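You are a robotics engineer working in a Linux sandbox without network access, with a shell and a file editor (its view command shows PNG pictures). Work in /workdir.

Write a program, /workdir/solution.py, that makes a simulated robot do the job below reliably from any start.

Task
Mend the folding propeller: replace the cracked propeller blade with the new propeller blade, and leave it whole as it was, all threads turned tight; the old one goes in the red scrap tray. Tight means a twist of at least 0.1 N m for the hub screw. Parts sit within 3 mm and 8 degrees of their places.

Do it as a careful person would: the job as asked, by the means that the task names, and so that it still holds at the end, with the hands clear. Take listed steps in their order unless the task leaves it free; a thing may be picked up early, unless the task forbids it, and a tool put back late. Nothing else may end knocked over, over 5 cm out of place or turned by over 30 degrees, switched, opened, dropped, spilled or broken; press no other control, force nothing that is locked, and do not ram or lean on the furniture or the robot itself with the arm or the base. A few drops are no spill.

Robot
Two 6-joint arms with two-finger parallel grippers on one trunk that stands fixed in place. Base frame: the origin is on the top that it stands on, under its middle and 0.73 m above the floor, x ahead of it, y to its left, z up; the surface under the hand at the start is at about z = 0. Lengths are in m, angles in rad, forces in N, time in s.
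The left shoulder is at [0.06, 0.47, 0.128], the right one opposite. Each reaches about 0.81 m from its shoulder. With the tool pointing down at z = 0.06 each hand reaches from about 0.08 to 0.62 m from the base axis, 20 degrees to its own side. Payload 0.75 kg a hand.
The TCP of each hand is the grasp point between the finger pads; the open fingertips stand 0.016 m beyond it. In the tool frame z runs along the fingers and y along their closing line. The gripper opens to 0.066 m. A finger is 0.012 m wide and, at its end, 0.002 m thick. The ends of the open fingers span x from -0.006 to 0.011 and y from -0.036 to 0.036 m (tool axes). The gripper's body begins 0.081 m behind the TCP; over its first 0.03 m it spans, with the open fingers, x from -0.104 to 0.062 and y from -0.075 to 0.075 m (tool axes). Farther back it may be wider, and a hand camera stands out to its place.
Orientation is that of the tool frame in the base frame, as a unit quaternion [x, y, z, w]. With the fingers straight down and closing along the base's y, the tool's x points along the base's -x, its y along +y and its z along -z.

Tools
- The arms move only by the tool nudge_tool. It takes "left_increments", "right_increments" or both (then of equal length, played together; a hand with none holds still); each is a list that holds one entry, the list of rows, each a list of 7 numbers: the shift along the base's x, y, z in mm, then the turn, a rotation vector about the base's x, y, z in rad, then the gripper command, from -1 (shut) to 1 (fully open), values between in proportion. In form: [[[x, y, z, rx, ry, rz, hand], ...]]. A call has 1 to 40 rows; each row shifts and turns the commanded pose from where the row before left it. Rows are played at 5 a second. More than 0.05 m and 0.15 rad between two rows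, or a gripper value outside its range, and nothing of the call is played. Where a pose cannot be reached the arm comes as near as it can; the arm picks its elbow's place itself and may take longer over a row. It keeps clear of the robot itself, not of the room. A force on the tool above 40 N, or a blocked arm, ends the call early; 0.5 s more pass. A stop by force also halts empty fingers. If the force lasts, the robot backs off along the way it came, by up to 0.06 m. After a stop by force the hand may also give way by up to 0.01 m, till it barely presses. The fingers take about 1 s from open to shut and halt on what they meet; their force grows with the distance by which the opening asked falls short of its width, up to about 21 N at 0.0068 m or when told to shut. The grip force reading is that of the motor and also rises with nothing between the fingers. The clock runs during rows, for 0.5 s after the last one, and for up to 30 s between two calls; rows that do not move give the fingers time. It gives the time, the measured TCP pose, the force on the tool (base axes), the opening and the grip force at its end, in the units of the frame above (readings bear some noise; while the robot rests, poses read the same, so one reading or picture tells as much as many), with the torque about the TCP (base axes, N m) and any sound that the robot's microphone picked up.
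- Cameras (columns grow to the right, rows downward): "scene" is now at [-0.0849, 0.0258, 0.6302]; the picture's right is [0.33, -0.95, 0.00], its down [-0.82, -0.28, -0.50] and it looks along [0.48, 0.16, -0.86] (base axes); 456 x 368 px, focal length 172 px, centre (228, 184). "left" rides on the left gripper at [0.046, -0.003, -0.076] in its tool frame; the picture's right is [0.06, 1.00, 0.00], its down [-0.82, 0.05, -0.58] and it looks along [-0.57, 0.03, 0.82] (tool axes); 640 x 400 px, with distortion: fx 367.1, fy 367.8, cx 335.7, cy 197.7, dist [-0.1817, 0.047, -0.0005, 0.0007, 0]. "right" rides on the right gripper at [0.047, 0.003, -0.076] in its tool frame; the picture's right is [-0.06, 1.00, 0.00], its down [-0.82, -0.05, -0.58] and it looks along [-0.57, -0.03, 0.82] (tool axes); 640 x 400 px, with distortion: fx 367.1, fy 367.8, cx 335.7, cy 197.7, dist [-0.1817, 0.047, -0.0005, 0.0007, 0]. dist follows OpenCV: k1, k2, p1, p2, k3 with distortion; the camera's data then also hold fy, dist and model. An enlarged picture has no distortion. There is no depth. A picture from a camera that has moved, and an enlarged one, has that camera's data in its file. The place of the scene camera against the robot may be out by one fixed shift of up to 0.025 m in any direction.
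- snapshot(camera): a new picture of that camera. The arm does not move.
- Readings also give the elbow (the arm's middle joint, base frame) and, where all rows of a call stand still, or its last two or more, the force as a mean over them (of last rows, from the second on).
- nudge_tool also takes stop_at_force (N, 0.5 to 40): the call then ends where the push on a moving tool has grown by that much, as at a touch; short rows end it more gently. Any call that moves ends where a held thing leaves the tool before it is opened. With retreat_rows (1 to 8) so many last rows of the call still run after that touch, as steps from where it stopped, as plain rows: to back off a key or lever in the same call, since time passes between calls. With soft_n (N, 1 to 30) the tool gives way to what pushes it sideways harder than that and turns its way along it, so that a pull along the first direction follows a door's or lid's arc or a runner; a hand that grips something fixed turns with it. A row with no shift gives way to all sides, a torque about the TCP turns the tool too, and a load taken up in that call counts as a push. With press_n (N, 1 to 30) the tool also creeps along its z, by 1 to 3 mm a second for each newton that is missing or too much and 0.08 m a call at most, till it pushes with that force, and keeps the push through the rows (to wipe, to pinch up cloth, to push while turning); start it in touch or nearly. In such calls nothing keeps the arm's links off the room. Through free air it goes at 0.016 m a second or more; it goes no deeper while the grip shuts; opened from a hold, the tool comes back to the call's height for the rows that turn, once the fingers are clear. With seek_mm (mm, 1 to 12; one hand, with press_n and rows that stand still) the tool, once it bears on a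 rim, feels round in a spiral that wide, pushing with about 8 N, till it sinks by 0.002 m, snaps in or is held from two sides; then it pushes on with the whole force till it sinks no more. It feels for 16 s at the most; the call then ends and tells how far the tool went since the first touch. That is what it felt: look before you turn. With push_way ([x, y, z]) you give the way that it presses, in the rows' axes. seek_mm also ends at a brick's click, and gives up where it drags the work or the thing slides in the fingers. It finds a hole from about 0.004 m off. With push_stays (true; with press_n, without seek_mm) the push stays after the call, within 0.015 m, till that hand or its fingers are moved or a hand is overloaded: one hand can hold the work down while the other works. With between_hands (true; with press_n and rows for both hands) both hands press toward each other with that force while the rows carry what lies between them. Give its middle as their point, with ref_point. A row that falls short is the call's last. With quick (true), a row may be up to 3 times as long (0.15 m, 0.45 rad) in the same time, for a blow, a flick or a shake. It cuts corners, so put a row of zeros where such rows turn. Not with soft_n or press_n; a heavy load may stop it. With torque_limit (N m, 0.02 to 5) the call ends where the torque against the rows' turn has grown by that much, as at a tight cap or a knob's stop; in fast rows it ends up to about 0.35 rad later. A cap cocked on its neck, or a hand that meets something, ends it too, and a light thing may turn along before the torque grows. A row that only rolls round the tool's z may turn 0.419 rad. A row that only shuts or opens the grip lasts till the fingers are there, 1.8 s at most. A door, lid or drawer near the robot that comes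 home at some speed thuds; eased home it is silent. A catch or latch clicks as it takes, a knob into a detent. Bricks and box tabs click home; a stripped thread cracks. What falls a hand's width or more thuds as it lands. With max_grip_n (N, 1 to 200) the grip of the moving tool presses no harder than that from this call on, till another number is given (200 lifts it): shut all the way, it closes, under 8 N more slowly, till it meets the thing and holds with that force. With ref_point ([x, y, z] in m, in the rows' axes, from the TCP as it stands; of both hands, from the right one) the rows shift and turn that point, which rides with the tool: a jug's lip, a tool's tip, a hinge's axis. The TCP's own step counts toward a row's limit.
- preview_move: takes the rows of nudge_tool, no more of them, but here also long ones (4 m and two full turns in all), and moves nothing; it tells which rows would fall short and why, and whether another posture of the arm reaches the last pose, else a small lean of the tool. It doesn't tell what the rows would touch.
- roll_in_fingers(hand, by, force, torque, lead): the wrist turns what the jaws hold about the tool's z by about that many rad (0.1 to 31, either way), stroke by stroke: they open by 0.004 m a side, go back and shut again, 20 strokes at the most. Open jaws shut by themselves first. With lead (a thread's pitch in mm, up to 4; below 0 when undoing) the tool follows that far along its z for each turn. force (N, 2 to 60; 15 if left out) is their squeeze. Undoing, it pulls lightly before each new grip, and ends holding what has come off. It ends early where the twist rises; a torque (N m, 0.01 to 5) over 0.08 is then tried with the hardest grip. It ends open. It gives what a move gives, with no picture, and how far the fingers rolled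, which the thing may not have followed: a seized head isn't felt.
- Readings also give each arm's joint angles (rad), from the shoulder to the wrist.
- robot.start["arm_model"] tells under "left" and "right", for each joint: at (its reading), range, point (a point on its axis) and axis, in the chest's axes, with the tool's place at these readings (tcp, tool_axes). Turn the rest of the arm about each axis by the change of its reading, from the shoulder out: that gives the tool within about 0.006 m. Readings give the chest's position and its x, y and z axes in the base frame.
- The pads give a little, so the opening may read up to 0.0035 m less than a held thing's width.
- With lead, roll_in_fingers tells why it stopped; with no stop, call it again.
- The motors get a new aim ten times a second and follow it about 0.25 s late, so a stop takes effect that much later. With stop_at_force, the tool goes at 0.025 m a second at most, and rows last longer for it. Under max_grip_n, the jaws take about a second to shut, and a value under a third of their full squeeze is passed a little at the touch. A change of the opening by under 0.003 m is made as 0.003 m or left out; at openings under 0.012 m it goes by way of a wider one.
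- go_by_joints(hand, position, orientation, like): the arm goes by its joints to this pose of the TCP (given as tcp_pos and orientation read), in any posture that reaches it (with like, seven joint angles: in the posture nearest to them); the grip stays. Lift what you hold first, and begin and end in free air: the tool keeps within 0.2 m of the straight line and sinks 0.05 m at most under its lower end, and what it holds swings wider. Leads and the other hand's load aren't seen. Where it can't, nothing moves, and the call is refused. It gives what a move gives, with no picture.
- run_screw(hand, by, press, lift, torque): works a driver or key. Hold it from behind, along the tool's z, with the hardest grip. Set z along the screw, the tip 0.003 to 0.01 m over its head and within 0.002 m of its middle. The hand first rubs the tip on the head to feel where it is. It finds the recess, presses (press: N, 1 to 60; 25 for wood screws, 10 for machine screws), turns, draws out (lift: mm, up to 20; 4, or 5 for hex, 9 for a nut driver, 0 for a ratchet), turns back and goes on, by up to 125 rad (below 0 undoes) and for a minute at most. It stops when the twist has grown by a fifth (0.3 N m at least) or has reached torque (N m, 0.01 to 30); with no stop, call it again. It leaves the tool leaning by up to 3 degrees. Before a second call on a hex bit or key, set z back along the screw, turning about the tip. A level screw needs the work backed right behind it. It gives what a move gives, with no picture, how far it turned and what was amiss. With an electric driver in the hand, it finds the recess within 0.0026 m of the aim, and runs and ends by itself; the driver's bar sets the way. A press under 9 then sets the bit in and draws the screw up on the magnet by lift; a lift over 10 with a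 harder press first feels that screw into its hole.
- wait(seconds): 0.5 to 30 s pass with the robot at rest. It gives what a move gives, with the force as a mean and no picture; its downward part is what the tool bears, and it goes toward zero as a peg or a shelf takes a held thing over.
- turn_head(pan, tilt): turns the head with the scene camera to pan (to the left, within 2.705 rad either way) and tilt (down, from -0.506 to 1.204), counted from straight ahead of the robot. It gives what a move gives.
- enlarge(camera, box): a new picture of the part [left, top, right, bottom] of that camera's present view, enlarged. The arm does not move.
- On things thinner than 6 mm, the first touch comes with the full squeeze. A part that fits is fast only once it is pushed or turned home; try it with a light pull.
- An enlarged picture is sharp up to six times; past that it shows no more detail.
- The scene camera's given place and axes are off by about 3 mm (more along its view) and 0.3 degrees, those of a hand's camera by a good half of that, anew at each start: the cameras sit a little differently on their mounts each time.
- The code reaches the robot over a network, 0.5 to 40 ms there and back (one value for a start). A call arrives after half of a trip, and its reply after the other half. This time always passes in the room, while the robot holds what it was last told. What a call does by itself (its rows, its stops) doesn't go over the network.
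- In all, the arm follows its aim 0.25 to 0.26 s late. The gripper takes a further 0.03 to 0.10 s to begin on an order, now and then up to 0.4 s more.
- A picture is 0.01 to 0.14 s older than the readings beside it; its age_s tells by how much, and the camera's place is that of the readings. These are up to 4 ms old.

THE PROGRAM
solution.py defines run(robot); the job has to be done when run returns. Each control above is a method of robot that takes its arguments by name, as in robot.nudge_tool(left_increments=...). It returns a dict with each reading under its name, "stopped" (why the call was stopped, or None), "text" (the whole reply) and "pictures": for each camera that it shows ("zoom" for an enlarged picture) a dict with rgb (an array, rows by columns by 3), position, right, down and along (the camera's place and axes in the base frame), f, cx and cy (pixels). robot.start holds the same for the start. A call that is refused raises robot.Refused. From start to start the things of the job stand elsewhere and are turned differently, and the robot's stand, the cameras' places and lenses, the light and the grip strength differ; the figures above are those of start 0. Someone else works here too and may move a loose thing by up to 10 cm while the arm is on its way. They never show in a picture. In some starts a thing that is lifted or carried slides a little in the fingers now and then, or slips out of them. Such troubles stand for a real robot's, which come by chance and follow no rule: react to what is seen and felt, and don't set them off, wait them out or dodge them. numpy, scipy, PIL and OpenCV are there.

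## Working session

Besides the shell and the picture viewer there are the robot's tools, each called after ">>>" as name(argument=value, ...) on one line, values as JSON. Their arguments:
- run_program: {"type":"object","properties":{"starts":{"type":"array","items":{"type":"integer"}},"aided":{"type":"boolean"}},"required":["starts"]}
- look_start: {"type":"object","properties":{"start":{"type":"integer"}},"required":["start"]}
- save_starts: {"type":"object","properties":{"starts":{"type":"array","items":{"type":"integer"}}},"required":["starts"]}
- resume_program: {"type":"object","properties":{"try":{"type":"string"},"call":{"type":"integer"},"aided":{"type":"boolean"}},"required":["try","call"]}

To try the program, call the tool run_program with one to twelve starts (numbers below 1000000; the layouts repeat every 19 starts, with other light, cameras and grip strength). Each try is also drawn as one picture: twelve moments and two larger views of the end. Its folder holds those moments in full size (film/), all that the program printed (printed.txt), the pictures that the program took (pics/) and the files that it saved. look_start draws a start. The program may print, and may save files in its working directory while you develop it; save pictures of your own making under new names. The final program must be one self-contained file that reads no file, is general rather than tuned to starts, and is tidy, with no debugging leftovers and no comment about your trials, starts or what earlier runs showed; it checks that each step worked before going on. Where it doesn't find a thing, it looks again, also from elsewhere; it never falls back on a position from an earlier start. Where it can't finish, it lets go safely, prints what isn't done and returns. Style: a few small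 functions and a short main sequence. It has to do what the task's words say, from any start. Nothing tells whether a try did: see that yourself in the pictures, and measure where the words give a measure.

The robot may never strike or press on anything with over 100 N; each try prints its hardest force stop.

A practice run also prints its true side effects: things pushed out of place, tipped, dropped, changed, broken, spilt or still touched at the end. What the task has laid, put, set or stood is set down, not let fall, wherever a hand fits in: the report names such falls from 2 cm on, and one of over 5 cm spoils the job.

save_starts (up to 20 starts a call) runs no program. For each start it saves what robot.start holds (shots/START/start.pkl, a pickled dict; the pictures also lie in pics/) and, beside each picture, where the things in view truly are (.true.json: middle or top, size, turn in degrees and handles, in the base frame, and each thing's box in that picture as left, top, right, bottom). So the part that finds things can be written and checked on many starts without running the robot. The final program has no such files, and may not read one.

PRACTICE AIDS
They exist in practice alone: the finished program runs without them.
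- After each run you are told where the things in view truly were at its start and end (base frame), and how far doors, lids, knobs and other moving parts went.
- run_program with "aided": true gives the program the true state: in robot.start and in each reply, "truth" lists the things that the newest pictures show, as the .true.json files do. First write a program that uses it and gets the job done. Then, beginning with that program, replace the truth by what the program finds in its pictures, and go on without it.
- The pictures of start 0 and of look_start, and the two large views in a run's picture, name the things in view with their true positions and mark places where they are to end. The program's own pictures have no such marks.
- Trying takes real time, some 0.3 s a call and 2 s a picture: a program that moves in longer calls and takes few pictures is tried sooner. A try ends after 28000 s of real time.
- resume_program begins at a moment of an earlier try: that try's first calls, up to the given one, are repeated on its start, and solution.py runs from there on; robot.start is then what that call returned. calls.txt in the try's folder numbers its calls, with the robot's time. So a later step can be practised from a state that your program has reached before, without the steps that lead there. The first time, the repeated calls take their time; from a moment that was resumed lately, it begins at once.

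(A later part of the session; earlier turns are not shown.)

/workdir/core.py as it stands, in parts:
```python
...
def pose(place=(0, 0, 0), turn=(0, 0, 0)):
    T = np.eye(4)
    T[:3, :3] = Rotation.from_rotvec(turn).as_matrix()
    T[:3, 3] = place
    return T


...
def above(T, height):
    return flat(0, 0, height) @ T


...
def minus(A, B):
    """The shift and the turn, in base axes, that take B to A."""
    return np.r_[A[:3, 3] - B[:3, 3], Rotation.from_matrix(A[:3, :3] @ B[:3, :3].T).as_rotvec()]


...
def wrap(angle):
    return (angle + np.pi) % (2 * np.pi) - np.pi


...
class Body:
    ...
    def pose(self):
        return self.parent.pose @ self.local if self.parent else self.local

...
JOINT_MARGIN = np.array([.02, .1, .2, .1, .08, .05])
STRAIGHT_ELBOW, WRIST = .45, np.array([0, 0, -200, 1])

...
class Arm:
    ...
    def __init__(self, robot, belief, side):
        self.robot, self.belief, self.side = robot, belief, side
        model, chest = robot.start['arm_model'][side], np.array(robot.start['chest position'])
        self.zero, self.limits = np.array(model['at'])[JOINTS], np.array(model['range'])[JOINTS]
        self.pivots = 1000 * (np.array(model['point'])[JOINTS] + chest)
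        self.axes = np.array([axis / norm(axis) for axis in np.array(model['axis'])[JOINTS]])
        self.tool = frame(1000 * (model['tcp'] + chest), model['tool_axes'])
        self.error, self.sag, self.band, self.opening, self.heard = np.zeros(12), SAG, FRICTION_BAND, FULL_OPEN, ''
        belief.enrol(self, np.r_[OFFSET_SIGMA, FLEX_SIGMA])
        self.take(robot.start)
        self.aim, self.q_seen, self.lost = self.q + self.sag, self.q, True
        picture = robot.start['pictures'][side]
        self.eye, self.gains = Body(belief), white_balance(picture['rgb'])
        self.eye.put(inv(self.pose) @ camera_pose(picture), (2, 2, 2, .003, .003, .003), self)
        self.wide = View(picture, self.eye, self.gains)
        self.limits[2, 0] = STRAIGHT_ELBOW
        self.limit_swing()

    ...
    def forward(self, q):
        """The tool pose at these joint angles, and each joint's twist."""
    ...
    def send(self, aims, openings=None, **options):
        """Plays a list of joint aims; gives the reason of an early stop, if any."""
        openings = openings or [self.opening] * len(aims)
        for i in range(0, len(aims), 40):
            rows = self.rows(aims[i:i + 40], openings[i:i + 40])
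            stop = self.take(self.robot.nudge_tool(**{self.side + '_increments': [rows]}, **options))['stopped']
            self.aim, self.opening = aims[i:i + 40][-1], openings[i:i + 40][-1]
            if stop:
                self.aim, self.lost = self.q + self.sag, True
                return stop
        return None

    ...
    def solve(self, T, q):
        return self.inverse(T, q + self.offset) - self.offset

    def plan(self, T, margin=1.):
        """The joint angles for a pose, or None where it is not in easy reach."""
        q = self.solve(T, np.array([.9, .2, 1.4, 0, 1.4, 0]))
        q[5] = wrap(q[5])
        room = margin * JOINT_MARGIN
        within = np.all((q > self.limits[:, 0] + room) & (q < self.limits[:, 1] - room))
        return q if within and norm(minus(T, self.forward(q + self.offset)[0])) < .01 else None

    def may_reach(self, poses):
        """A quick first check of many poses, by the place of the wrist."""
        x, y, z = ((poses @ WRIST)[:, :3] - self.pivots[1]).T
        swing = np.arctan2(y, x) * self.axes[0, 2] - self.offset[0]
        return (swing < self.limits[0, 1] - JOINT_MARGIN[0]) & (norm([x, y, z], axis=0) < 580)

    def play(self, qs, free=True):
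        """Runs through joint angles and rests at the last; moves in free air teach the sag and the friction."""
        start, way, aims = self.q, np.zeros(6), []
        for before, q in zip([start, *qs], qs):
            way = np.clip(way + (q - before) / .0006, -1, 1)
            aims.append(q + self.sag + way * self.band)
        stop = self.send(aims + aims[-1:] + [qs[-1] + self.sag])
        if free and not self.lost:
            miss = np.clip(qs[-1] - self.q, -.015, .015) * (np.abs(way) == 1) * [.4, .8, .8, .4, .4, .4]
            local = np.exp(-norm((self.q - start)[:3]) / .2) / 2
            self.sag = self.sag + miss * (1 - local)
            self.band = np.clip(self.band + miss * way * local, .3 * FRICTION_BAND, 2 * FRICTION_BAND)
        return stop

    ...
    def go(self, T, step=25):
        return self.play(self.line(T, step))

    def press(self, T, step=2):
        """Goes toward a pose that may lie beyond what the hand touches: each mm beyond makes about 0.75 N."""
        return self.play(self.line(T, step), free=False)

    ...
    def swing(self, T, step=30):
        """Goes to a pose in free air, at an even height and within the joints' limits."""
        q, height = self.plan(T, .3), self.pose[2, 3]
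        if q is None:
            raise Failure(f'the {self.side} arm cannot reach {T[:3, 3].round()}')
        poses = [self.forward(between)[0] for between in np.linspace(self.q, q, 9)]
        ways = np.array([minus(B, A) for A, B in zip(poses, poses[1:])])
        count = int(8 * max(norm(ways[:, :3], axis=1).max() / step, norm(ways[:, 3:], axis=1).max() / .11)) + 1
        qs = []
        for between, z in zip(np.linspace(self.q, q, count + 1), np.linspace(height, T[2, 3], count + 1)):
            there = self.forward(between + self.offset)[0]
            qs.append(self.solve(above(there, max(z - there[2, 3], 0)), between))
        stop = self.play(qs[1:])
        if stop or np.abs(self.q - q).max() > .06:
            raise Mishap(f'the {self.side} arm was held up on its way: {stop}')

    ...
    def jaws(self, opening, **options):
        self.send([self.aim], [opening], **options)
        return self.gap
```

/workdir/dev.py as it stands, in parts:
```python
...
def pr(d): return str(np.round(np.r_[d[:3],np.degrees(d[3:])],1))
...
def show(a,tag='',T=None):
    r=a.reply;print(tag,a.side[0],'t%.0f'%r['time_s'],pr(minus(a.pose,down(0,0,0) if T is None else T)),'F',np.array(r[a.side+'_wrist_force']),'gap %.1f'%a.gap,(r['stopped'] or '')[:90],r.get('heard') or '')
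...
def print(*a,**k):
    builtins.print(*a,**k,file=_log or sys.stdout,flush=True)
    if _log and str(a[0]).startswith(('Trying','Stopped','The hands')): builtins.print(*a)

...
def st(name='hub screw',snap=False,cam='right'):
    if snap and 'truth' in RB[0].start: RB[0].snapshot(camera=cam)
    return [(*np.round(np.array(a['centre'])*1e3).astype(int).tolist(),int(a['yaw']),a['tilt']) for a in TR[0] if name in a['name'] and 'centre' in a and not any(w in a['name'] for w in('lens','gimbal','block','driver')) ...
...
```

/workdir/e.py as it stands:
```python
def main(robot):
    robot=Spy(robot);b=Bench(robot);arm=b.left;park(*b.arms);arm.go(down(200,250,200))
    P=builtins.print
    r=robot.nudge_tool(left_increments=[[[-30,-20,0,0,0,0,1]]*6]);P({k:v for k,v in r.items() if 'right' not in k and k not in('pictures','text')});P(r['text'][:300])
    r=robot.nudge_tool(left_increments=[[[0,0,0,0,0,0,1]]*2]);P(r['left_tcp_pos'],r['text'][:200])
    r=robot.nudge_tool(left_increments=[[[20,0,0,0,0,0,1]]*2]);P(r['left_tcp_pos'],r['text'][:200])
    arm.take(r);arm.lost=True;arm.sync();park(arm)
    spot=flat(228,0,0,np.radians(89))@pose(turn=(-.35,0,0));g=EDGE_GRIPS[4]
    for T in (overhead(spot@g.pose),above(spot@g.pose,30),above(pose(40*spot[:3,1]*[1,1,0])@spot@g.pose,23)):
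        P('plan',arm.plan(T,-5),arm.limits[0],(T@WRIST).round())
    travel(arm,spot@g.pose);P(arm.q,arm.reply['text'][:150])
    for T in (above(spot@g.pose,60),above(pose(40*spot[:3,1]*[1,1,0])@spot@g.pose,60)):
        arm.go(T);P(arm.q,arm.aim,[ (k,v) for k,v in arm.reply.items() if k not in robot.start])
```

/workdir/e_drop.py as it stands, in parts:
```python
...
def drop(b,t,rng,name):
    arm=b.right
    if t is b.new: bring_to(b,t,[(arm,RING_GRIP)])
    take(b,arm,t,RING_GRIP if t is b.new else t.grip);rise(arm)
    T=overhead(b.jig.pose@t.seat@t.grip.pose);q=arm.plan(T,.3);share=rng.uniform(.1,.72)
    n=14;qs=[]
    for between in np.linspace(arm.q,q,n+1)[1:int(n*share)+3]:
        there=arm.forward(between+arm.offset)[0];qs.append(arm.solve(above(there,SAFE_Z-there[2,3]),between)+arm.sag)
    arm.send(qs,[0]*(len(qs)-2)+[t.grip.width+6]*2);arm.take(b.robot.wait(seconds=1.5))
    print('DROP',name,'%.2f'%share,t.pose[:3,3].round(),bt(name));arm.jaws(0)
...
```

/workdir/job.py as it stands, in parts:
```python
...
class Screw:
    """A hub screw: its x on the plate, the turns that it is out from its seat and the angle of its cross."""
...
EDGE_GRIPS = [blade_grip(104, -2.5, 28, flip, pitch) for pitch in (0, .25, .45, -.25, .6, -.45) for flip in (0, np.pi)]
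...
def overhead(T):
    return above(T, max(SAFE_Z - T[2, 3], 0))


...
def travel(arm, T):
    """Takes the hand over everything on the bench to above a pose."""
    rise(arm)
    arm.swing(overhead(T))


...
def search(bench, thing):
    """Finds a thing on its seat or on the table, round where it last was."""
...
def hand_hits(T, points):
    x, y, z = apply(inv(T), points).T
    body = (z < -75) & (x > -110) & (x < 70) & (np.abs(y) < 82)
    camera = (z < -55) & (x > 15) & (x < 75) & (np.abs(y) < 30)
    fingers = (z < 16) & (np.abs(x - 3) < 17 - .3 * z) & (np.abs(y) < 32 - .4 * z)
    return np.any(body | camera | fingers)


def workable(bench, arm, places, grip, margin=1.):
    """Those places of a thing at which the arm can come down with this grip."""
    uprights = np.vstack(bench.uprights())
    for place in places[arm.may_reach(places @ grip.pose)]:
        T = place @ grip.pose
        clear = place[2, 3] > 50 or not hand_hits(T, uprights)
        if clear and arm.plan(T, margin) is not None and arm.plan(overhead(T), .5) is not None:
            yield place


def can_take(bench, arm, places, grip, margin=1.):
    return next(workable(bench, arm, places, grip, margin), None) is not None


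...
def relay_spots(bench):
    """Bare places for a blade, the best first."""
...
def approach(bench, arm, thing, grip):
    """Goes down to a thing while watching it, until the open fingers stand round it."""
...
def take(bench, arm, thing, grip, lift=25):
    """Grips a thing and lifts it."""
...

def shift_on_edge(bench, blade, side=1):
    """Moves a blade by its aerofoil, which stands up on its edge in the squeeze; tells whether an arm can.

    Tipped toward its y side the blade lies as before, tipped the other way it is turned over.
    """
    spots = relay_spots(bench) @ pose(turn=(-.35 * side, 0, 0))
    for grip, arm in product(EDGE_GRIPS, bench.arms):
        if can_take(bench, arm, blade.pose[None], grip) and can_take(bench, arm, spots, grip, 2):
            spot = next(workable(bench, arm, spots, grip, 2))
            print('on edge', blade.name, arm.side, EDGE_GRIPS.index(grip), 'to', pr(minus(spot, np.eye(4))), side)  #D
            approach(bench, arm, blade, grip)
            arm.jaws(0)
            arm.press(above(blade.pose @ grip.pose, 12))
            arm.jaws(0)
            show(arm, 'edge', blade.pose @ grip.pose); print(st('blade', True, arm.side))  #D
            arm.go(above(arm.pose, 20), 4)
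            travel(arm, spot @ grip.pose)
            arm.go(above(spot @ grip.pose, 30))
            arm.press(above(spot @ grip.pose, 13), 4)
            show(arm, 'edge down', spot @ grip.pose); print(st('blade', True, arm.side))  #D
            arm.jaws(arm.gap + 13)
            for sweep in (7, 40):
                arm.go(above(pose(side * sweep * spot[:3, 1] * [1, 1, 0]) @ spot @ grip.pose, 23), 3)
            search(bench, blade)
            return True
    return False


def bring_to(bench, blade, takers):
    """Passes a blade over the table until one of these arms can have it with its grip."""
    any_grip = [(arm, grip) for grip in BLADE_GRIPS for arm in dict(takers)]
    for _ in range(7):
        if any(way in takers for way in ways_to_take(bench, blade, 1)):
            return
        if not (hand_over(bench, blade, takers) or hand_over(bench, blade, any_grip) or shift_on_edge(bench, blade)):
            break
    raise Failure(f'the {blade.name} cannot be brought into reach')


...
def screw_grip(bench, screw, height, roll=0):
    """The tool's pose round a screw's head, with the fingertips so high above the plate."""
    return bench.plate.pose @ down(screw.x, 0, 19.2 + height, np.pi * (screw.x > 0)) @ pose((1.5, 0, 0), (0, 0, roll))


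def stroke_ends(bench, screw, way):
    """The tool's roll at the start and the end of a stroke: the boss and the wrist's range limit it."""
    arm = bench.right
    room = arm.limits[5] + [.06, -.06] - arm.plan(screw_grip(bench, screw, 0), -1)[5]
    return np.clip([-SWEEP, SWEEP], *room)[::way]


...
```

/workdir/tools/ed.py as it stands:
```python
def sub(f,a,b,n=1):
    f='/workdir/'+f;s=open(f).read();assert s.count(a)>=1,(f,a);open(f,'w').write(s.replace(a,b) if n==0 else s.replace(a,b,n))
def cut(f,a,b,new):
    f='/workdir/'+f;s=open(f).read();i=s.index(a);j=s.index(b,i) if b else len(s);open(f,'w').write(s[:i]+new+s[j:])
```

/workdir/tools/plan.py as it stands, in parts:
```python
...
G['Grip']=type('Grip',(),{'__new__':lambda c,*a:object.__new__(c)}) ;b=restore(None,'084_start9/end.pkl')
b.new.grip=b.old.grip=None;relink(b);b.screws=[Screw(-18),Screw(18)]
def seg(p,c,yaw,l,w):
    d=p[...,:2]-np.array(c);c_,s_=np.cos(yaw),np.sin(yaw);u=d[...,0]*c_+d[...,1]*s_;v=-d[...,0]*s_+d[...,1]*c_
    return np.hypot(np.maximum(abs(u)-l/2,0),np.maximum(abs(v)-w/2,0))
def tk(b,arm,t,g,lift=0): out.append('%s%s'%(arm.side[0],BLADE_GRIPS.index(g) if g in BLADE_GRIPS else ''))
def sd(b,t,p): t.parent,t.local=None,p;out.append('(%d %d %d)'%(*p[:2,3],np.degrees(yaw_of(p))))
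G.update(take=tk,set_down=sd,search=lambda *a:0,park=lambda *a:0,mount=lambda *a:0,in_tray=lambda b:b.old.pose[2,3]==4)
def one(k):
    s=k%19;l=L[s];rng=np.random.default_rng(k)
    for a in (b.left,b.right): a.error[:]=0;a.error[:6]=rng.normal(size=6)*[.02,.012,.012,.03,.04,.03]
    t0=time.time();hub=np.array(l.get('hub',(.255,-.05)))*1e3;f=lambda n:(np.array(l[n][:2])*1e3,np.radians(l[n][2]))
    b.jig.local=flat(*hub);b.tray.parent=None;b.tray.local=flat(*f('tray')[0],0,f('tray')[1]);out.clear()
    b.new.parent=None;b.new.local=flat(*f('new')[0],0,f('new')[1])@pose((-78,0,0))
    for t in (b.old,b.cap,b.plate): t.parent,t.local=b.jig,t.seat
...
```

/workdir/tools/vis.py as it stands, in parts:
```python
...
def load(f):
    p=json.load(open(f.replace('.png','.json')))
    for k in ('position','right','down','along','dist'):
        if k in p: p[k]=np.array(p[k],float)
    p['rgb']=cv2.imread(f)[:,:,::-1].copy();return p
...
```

```bash
cd /workdir && cat tools/ed.py && nproc && free -g | head -2 && python3 - <<'E'
import sys;sys.path.insert(0,'tools')
from ed import *
sub('core.py',"""            stop = self.take(self.robot.nudge_tool(**{self.side + '_increments': [rows]}, **options))['stopped']
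""","""            reply = self.take(self.robot.nudge_tool(**{self.side + '_increments': [rows]}, **options))
            stop = reply['stopped'] or next((key for key in reply if 'out of reach' in key), None)
""")
sub('core.py','''    def plan(self, T, margin=1.):
        """The joint angles for a pose, or None where it is not in easy reach."""
        q = self.solve(T, np.array([.9, .2, 1.4, 0, 1.4, 0]))
        q[5] = wrap(q[5])
        room = margin * JOINT_MARGIN
        within = np.all((q > self.limits[:, 0] + room) & (q < self.limits[:, 1] - room))
        return q if within and norm(minus(T, self.forward(q + self.offset)[0])) < .01 else None
''','''    def plan(self, *path, margin=1.):
        """The joint angles at the end of a path of poses, or None where it is not in easy reach."""
        q, room = self.solve(path[0], np.array([.9, .2, 1.4, 0, 1.4, 0])), margin * JOINT_MARGIN
        q[5] = wrap(q[5])
        for T in path:
            q = self.solve(T, q)
            within = np.all((q > self.limits[:, 0] + room) & (q < self.limits[:, 1] - room))
            if not within or norm(minus(T, self.forward(q + self.offset)[0])) > .01:
                return None
        return q
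''')
sub('core.py',"""        return (swing < self.limits[0, 1] - JOINT_MARGIN[0]) & (norm([x, y, z], axis=0) < 580)
""","""        distance = norm([x, y, z], axis=0)
        return (swing < self.limits[0, 1] - JOINT_MARGIN[0]) & (distance > 230) & (distance < 580)
""")
sub('core.py',"""        stop = self.send(aims + aims[-1:] + [qs[-1] + self.sag])
""","""        jump = minus(self.forward(aims[0])[0], self.forward(self.aim)[0])
        lead_in = np.linspace(self.aim, aims[0], 2 * int(max(norm(jump[:3]) / 45, norm(jump[3:]) / .14)) + 2)[1:-1]
        stop = self.send([*lead_in, *aims, aims[-1], qs[-1] + self.sag])
""")
sub('core.py',"self.plan(T, .3), self.pose","self.plan(T, margin=.3), self.pose")
sub('core.py',"""        self.limits[2, 0] = STRAIGHT_ELBOW
""","""        self.limits[2, 0], self.limits[4, 0] = STRAIGHT_ELBOW, STRAIGHT_WRIST
""")
sub('core.py',"STRAIGHT_ELBOW, WRIST = .45, np.array","STRAIGHT_ELBOW, STRAIGHT_WRIST, WRIST = .45, .25, np.array")
sub('job.py',"""        if clear and arm.plan(T, margin) is not None and arm.plan(overhead(T), .5) is not None:
""","""        if clear and arm.plan(T, margin=margin) is not None and arm.plan(overhead(T), T, margin=.5) is not None:
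""")
sub('job.py',"arm.plan(screw_grip(bench, screw, 0), -1)","arm.plan(screw_grip(bench, screw, 0), margin=-1)")
cut('job.py','def shift_on_edge','def bring_to','''def tipping(spot, grip, side):
    """The hand's way down to where a blade stands on its edge, and sideways to tip it over."""
    T = spot @ pose(turn=(-.35 * side, 0, 0)) @ grip.pose
    return [overhead(T)] + [pose(side * sweep * spot[:3, 1] + (0, 0, height)) @ T
                            for sweep, height in ((0, 30), (0, 13), (6.5, 23), (38, 23))]


def shift_on_edge(bench, blade, side=1):
    """Moves a blade by its aerofoil, which stands up on its edge in the squeeze; tells whether an arm can.

    Tipped toward its y side the blade lies as before, tipped the other way it is turned over.
    """
    spots, uprights = relay_spots(bench), np.vstack(bench.uprights())
    for grip, arm in product(EDGE_GRIPS, bench.arms):
        near = arm.may_reach(spots @ grip.pose) & can_take(bench, arm, blade.pose[None], grip)
        for path in (tipping(spot, grip, side) for spot in spots[near]):
            if arm.plan(*path, margin=2) is not None and not any(hand_hits(T, uprights) for T in path):
                print('on edge', blade.name, arm.side, EDGE_GRIPS.index(grip), 'to', pr(minus(path[2] @ inv(grip.pose), np.eye(4))), side)  #D
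                approach(bench, arm, blade, grip)
                arm.jaws(0)
                arm.press(above(blade.pose @ grip.pose, 12))
                show(arm, 'edge', blade.pose @ grip.pose); print(st('blade', True, arm.side))  #D
                arm.go(above(arm.pose, 20), 4)
                travel(arm, path[0])
                arm.go(path[1])
                arm.press(path[2], 4)
                show(arm, 'edge down', path[2]); print(st('blade', True, arm.side))  #D
                arm.jaws(arm.gap + 13)
                for T in path[3:]:
                    arm.go(T, 3)
                search(bench, blade)
                return True
    return False


''')
E
grep -n "plan(" core.py job.py e_drop.py; sed -n '/^def shift_on_edge/,/^def bring_to/p' job.py | tail -8; cat tools/off.py
```

```text
def sub(f,a,b,n=1):
    f='/workdir/'+f;s=open(f).read();assert s.count(a)>=1,(f,a);open(f,'w').write(s.replace(a,b) if n==0 else s.replace(a,b,n))
def cut(f,a,b,new):
    f='/workdir/'+f;s=open(f).read();i=s.index(a);j=s.index(b,i) if b else len(s);open(f,'w').write(s[:i]+new+s[j:])
2
               total        used        free      shared  buff/cache   available
Mem:               3           0           3           0           0           3
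core.py:521:    def plan(self, *path, margin=1.):
core.py:578:        q, height = self.plan(T, margin=.3), self.pose[2, 3]
job.py:134:            if arm.plan(T) is not None and not any(arm is thing.parent for thing in bench.parts):
job.py:259:        if clear and arm.plan(T, margin=margin) is not None and arm.plan(overhead(T), T, margin=.5) is not None:
job.py:438:            if arm.plan(*path, margin=2) is not None and not any(hand_hits(T, uprights) for T in path):
job.py:535:    room = arm.limits[5] + [.06, -.06] - arm.plan(screw_grip(bench, screw, 0), margin=-1)[5]
e_drop.py:15:    T=overhead(b.jig.pose@t.seat@t.grip.pose);q=arm.plan(T,.3);share=rng.uniform(.1,.72)
                for T in path[3:]:
                    arm.go(T, 3)
                search(bench, blade)
                return True
    return False


def bring_to(bench, blade, takers):
"""offline harness: from off import *"""
import json,glob,sys,os
OFF=1
exec(''.join(open('/workdir/'+f).read() for f in ('core.py','models.py','job.py','dev.py')))
def pic(f):
    d=json.load(open(f[:-4]+'.json'));d['rgb']=cv2.imread(f)[:,:,::-1].copy();return d
def ortho(v,T,xs,ys,z,scale=4):
    X,Y=np.meshgrid(np.arange(*xs,1/scale),np.arange(*ys,1/scale)[::-1]);u=v.project(apply(T,np.dstack([X,Y,X*0+z]))).astype(np.float32)
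    im=np.clip(cv2.remap(v.image,u[...,0],u[...,1],cv2.INTER_LINEAR)*1.3,0,255).astype(np.uint8)[:,:,::-1].copy()
    for x in range(int(np.ceil(xs[0]/10)*10),int(xs[1]),10):
        for y in range(int(np.ceil(ys[0]/5)*5),int(ys[1]),5): cv2.circle(im,(int((x-xs[0])*scale),int((ys[1]-y)*scale)),1,(0,255,255) if y else (255,0,255),-1)
        cv2.putText(im,str(x),(int((x-xs[0])*scale)-8,10),0,.33,(255,255,255))
    return im
```

```bash
cd /workdir && python3 - <<'E'
import sys;sys.path.insert(0,'tools')
from ed import *
sub('job.py',"""                arm.press(above(blade.pose @ grip.pose, 12))
""","""                arm.press(above(blade.pose @ grip.pose, 12))
                arm.jaws(0)
""")
sub('e_drop.py',"q=arm.plan(T,.3)","q=arm.plan(T,margin=.3)")
sub('e_drop.py',"n=14;qs=[]","n=int(max(14,np.abs(q-arm.q).max()/.09));qs=[]")
sub('tools/plan.py',"b.screws=[Screw(-18),Screw(18)]","""b.screws=[Screw(-18),Screw(18)]
for t in (b.jig,b.tray,b.cap,b.plate,b.old,b.new): t.found=True;t.hints=()
for a in b.arms: a.limits[4,0]=STRAIGHT_WRIST
b.parts=[b.cap,b.plate,b.old,b.new]
def edge(bench,blade,side=1):
    spots, uprights = relay_spots(bench), np.vstack(bench.uprights())
    for grip, arm in product(EDGE_GRIPS, bench.arms):
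        near = arm.may_reach(spots @ grip.pose) & can_take(bench, arm, blade.pose[None], grip)
        for spot in spots[near]:
            path=tipping(spot, grip, side)
            if arm.plan(*path, margin=2) is not None and not any(hand_hits(T, uprights) for T in path):
                out.append('EDGE%s%d'%(arm.side[0],EDGE_GRIPS.index(grip)));sd(bench,blade,spot);return True
G['shift_on_edge']=edge""")
E
cd tools && time python3 plan.py 0 57
```

```text
0/0 r (440 -470 0) r (400 -300 89) l0 (420 298 -89) | l20 (228 48 119) r0 1s
1/1 r (440 -470 0) r (420 -350 89) r0 (236 0 -135) l0 (470 248 -89) | l0 (236 0 -135) r0 1s
2/2 r (440 -470 0) r (430 -370 89) r0 (236 0 -89) l0 (470 248 -89) | l0 (236 0 -89) r0 1s
3/3 r (440 -470 0) r (400 -300 89) r0 (348 -49 90) | l0 (180 48 165) r9 (172 -224 -89) r0 7s
4/4 r (440 -470 0) r (500 -390 89) r0 (236 0 75) l0 (470 148 -89) | r18 (260 -16 119) r0 1s
5/5 r (440 -470 0) r (420 -350 89) r0 (228 0 150) l0 (420 248 -89) | EDGEl4 (140 64 45) l6 (220 0 -89) r0 3s
6/6 r (440 -470 0) r (420 -350 89) r0 (220 0 -150) l0 (420 248 -89) | l0 (220 0 -150) r0 1s
7/7 r (440 -470 0) r (420 -350 89) r0 (244 0 -135) l0 (470 248 -89) | l0 (244 0 -135) r0 1s
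8/8 r (440 -470 0) r (420 -350 89) r0 (236 -48 -165) l0 (470 248 -89) | l18 (276 -144 119) r0 1s
9/9 r (440 -470 0) r (400 -300 89) EDGEr0 (172 -160 -105) r8 (356 16 -75) l0 (370 248 -89) | FAIL the new blade cannot be brought into reach 11s
10/10 r (440 -470 0) r (420 -350 89) r0 (228 0 150) l0 (420 198 -89) | l0 (228 0 150) r0 1s
11/11 r (440 -470 0) r (420 -350 89) r0 (228 16 -150) l0 (470 248 -89) | l6 (252 16 -165) r0 1s
12/12 r (440 -470 0) r (420 -350 89) r0 (220 0 -89) l0 (420 248 -89) | l0 (220 0 -89) r0 1s
13/13 r (440 -470 0) r (430 -370 89) r0 (236 0 -150) l0 (470 198 -89) | l0 (236 0 -150) r0 2s
14/14 r (440 -470 0) r (430 -370 89) r0 (236 0 -89) l0 (470 198 -89) | l18 (268 16 -135) r0 1s
15/15 r (440 -470 0) r (420 -350 89) r0 (228 0 89) l0 (420 198 -89) | FAIL the new blade cannot be brought into reach 1s
16/16 r (440 -470 0) r (420 -350 89) r0 (244 -48 -150) l0 (424 128 -89) | r0 1s
17/17 r (440 -470 0) r (420 -350 89) r0 (228 0 89) l0 (420 198 -89) | l7 (220 0 89) r0 1s
18/18 r (440 -470 0) r (420 -350 89) r0 (228 0 -150) l0 (420 198 -89) | l0 (228 0 -150) r0 1s
0/19 r (440 -470 0) r (400 -300 89) l0 (420 298 -89) | l20 (220 -48 89) r0 1s
1/20 r (440 -470 0) r (420 -350 89) r0 (236 0 -135) l0 (470 248 -89) | l0 (236 0 -135) r0 1s
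2/21 r (440 -470 0) r (430 -370 89) r0 (236 0 -89) l0 (470 248 -89) | l0 (236 0 -89) r0 1s
3/22 r (440 -470 0) r (400 -300 89) r0 (348 -49 90) | l0 (180 48 150) r0 2s
4/23 r (440 -470 0) r (500 -390 89) r0 (236 0 75) l0 (470 148 -89) | r18 (244 -16 119) r0 1s
5/24 r (440 -470 0) r (420 -350 89) r0 (228 0 150) l0 (420 248 -89) | EDGEl2 (204 0 75) r0 1s
6/25 r (440 -470 0) r (420 -350 89) r0 (220 0 -150) l0 (420 248 -89) | l0 (220 0 -150) r0 1s
7/26 r (440 -470 0) r (420 -350 89) r0 (244 0 -135) l0 (470 248 -89) | l0 (244 0 -135) r0 1s
8/27 r (440 -470 0) r (420 -350 89) r0 (204 -32 -150) l0 (470 248 -89) | l6 (236 -48 150) r0 1s
9/28 r (440 -470 0) r (400 -300 89) EDGEr0 (172 -160 -105) r8 (356 16 -75) l0 (370 248 -89) | FAIL the new blade cannot be brought into reach 10s
10/29 r (440 -470 0) r (420 -350 89) r0 (228 0 150) l0 (420 198 -89) | l0 (228 0 150) r0 1s
11/30 r (440 -470 0) r (420 -350 89) r0 (228 16 -150) l0 (470 248 -89) | l6 (228 16 -150) r0 1s
12/31 r (440 -470 0) r (420 -350 89) r0 (220 0 -89) l0 (420 248 -89) | l0 (220 0 -89) r0 1s
13/32 r (440 -470 0) r (430 -370 89) r0 (236 0 -150) l0 (470 198 -89) | l0 (236 0 -150) r0 1s
14/33 r (440 -470 0) r (430 -370 89) r0 (236 0 -89) l0 (470 198 -89) | l18 (268 16 -135) r0 1s
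15/34 r (440 -470 0) r (420 -350 89) r0 (228 0 89) l0 (420 198 -89) | l20 (220 0 105) r0 1s
16/35 r (440 -470 0) r (420 -350 89) r0 (244 -48 -150) l0 (424 128 -89) | r0 1s
17/36 r (440 -470 0) r (420 -350 89) r0 (228 0 89) l0 (420 198 -89) | l7 (220 0 89) r0 1s
18/37 r (440 -470 0) r (420 -350 89) r0 (228 0 -150) l0 (420 198 -89) | l0 (228 0 -150) r0 1s
0/38 r (440 -470 0) r (400 -300 89) l0 (420 298 -89) | l20 (228 48 119) r0 1s
1/39 r (440 -470 0) r (420 -350 89) r0 (236 0 -135) l0 (470 248 -89) | l0 (236 0 -135) r0 1s
2/40 r (440 -470 0) r (430 -370 89) r0 (236 0 -89) l0 (470 248 -89) | l0 (236 0 -89) r0 1s
3/41 r (440 -470 0) r (400 -300 89) r0 (348 -49 90) | l9 (180 48 165) r9 (172 -192 -89) r0 4s
4/42 r (440 -470 0) r (500 -390 89) r0 (236 0 75) l0 (470 148 -89) | r18 (252 -16 119) r0 1s
5/43 r (440 -470 0) r (420 -350 89) r0 (228 0 150) l0 (420 248 -89) | EDGEl4 (180 64 59) l0 (220 0 -89) r0 2s
6/44 r (440 -470 0) r (420 -350 89) r0 (220 0 -150) l0 (420 248 -89) | l0 (220 0 -150) r0 1s
7/45 r (440 -470 0) r (420 -350 89) r0 (244 0 -135) l0 (470 248 -89) | l0 (244 0 -135) r0 1s
8/46 r (440 -470 0) r (420 -350 89) r0 (204 -32 -150) l0 (470 248 -89) | l8 (188 -16 -59) r0 1s
9/47 r (440 -470 0) r (400 -300 89) EDGEr0 (172 -160 -105) r8 (356 16 -75) l0 (370 248 -89) | l23 (356 16 -75) r6 (164 -112 -89) r0 14s
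10/48 r (440 -470 0) r (420 -350 89) r0 (228 0 150) l0 (420 198 -89) | l0 (228 0 150) r0 1s
11/49 r (440 -470 0) r (420 -350 89) r0 (228 16 -150) l0 (470 248 -89) | l6 (252 16 -165) r0 1s
12/50 r (440 -470 0) r (420 -350 89) r0 (220 0 -89) l0 (420 248 -89) | l0 (220 0 -89) r0 1s
13/51 r (440 -470 0) r (430 -370 89) r0 (236 0 -150) l0 (470 198 -89) | l0 (236 0 -150) r0 1s
14/52 r (440 -470 0) r (430 -370 89) r0 (236 0 -89) l0 (470 198 -89) | l18 (276 32 -135) r0 1s
15/53 r (440 -470 0) r (420 -350 89) r0 (228 0 89) l0 (420 198 -89) | l20 (220 0 105) r0 1s
16/54 r (440 -470 0) r (420 -350 89) r0 (244 -48 -150) l0 (424 128 -89) | r0 1s
17/55 r (440 -470 0) r (420 -350 89) r0 (228 0 89) l0 (420 198 -89) | l7 (220 0 89) r0 1s
18/56 r (440 -470 0) r (420 -350 89) r0 (228 0 -150) l0 (420 198 -89) | l0 (228 0 -150) r0 1s
real	0m54.849s
user	1m40.378s
sys	0m0.879s
```

```bash
cd /workdir && for s in 28 22; do W=170 ./lg 086 $s '^(carry|hand over|Trying|locate)'; echo; done; W=170 ./lg 084 15 '^(carry|hand over|Trying|locate)'; python3 - <<'E'
import pickle
L=pickle.load(open('/workdir/layouts.pkl','rb'))
for k in range(19): print(k,L[k])
E
```

```text
locate propeller jig 1.00 [252. -58. 0. 0. 0. 0.5]
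locate scrap tray 1.00 [364. 162. 0. 0. 0. 94.7]
locate new blade 1.00 [130. 94. 0. 0. 0. -67.7]
carry spinner cap right [ 0. 0. 33. 0. 0. 0.] to [ 420. -350. 0. 0. 0. -0.2]
carry hub plate right [ 1.5 0. 22. 0. 0. 0. ] to [ 420. -460. 0. 0. 0. 89.9]
locate scrap tray 1.00 [368.1 168.7 0. 0. 0. 84.7]
hand over cracked blade right 0 to [ 380. -32. 0. -0. -0. -105.] left 9
carry cracked blade left [ -3.7 -1.4 20. 20. 3.5 -158.8] to [372.5 90.8 4. -0. 0. 91. ]
hand over new blade left 23 to [364. 16. 0. 0. 0. -90.] right 6
hand over new blade right 6 to [ 156. -128. 0. 0. 0. -90.] right 0

locate propeller jig 0.98 [248. -36. 0. 0. 0. 0.5]
locate scrap tray 1.00 [348. 42. 0. 0. 0. 90.7]
locate new blade 0.97 [ 230. 310. 0. -0. -0. -123.9]
carry spinner cap right [ 0. 0. 33. 0. 0. 0.] to [ 400. -300. 0. 0. 0. -0.2]
carry hub plate right [ 1.5 0. 22. 0. 0. 0. ] to [ 440. -430. 0. 0. 0. 89.8]
locate scrap tray 1.00 [349.5 27.9 0. 0. 0. 88.7]
carry cracked blade right [-0. 0. 19. 0. 0. 0.] to [346.3 -48.2 4. -0. 0. 90.4]
hand over new blade left 0 to [180. 48. 0. 0. 0. 165.] right 9
hand over new blade right 9 to [ 172. -208. 0. 0. 0. -90.] right 0

locate propeller jig 0.99 [308. -90. 0. 0. 0. 0.5]
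locate scrap tray 1.00 [424. 128. 0. 0. 0. 94.7]
locate new blade 0.98 [116. 158. 0. 0. 0. -77.7]
carry spinner cap right [ 0. 0. 33. 0. 0. 0.] to [ 420. -350. 0. 0. 0. -0.]
carry hub plate right [ 1.5 0. 22. 0. 0. 0. ] to [ 440. -460. 0. 0. 0. 90.]
locate scrap tray 1.00 [424.8 119.9 0. 0. 0. 92.7]
carry cracked blade right [-0. 0. 19. 0. 0. 0.] to [ 228. 4. 0. -0. -0. -135.]
carry cracked blade left [-0. 0. 19. 0. 0. 0.] to [423.7 199.8 4. -0. 0. -90. ]
carry new blade left [ -6.5 2.4 20. -35.8 6.3 156.3] to [204. 28. 0. 0. 0. -75.]
Trying again: the new blade has left the fingers
locate new blade 0.98 [197.9 48.6 0. 0. 0. -75.7]
Trying again: the spinner cap did not snap on
locate spinner cap 0.62 [ 371.4 -111.8 0. 0. 0. 0. ]
locate spinner cap 0.65 [397.4 -97.8 0. 0. 0. 0. ]
locate spinner cap 0.70 [365.4 -35.8 0. 0. 0. 0. ]
Trying again: the spinner cap is not where it was
locate spinner cap 0.62 [ 371.4 -113.8 0. 0. 0. 0. ]
locate spinner cap 0.72 [ 361.4 -117.8 0. 0. 0. 0. ]
Trying again: the spinner cap is not where it was
locate spinner cap 0.63 [ 370.6 -112.1 0. 0. 0. 0.1]
locate spinner cap 0.78 [368.6 -90.1 0. 0. 0. 0.1]
Trying again: the spinner cap is not where it was
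locate spinner cap 0.63 [ 350.7 -285.5 0. 0. 0. 0.2]
locate spinner cap 0.78 [370.7 -89.5 0. 0. 0. 0.2]
Trying again: the spinner cap is not where it was
locate spinner cap 0.63 [ 371. -111.3 0. 0. 0. 0.4]
locate spinner cap 0.79 [371. -89.3 0. 0. 0. 0.4]
Trying again: the spinner cap is not where it was
0 {'new': (0.125, 0.093, -66.0), 'hub': (0.305, 0.0), 'tray': (0.42, 0.22, -90.0), 'blk': (0.43, 0.017, -120.0), 'drv': (0.115, -0.178, 106.0)}
1 {'new': (0.194, 0.057, -133.0), 'hub': (0.355, -0.05), 'tray': (0.47, 0.17, -90.0), 'drv': (0.173, -0.236, 78.0), 'blk': (0.423, -0.137, -96.0)}
2 {'new': (0.185, 0.082, 171.0), 'hub': (0.355, -0.05), 'tray': (0.47, 0.17, -90.0), 'drv': (0.377, -0.308, 45.0), 'blk': (0.455, -0.158, -113.0)}
3 {'new': (0.19, 0.233, -125.0), 'hub': (0.255, -0.05), 'tray': (0.347, 0.028, -89.0), 'blk': (0.347, -0.211, -62.0), 'drv': (0.115, -0.156, 61.0)}
4 {'new': (0.162, -0.085, -46.0), 'hub': (0.355, -0.15), 'tray': (0.47, 0.07, -90.0), 'drv': (0.269, -0.349, 114.0), 'blk': (0.462, -0.307, -124.0)}
5 {'new': (0.061, 0.144, 33.0), 'hub': (0.305, -0.05), 'blk': (0.402, -0.201, -113.0), 'tray': (0.42, 0.17, -90.0), 'drv': (0.134, -0.133, 118.0)}
6 {'new': (0.142, 0.074, -128.0), 'hub': (0.305, -0.05), 'tray': (0.42, 0.17, -90.0), 'blk': (0.386, -0.032, -77.0), 'drv': (0.156, -0.258, 78.0)}
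7 {'new': (0.173, 0.041, -155.0), 'hub': (0.355, -0.05), 'blk': (0.459, -0.202, -72.0), 'drv': (0.175, -0.215, 52.0), 'tray': (0.47, 0.17, -90.0)}
8 {'new': (0.191, 0.049, -26.0), 'hub': (0.355, -0.05), 'tray': (0.47, 0.17, -90.0), 'blk': (0.462, -0.112, -117.0), 'drv': (0.165, -0.235, 67.0)}
9 {'new': (0.164, 0.031, -69.0), 'tray': (0.37, 0.17, -90.0), 'blk': (0.382, -0.201, -83.0), 'drv': (0.037, -0.174, 102.0)}
10 {'new': (0.228, 0.184, 71.0), 'hub': (0.305, -0.1), 'tray': (0.42, 0.12, -90.0), 'blk': (0.4, -0.156, -108.0), 'drv': (0.143, -0.237, 109.0)}
11 {'new': (0.185, 0.105, 28.0), 'hub': (0.355, -0.05), 'drv': (0.24, -0.141, 92.0), 'tray': (0.47, 0.17, -90.0), 'blk': (0.461, -0.139, -57.0)}
12 {'new': (0.156, 0.084, -91.0), 'hub': (0.305, -0.05), 'tray': (0.42, 0.17, -90.0), 'blk': (0.429, -0.169, -122.0), 'drv': (0.127, -0.152, 92.0)}
13 {'new': (0.309, 0.201, -4.0), 'hub': (0.355, -0.1), 'drv': (0.23, -0.281, 114.0), 'blk': (0.485, -0.187, -80.0), 'tray': (0.47, 0.12, -90.0)}
14 {'new': (0.179, 0.053, 30.0), 'hub': (0.355, -0.1), 'tray': (0.47, 0.12, -90.0), 'drv': (0.126, -0.173, 122.0), 'blk': (0.507, -0.134, -90.0)}
15 {'new': (0.129, 0.074, -79.0), 'hub': (0.305, -0.1), 'tray': (0.42, 0.12, -90.0), 'blk': (0.419, -0.137, -107.0), 'drv': (0.123, -0.203, 111.0)}
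16 {'new': (0.175, 0.003, -171.0), 'hub': (0.355, -0.05), 'blk': (0.433, -0.214, -109.0), 'drv': (0.229, -0.258, 85.0), 'tray': (0.424, 0.05, -90.0)}
17 {'new': (0.061, 0.107, 178.0), 'hub': (0.305, -0.1), 'tray': (0.42, 0.12, -90.0), 'blk': (0.408, -0.122, -104.0), 'drv': (0.142, -0.205, 65.0)}
18 {'new': (0.186, 0.161, 144.0), 'hub': (0.305, -0.1), 'tray': (0.42, 0.12, -90.0), 'blk': (0.406, -0.13, -117.0), 'drv': (0.11, -0.225, 91.0)}
```

```bash
cd /workdir && : > e.py && ./mk && python3 -c "import ast;ast.parse(open('solution.py').read())"
```

```text
(no output)
```

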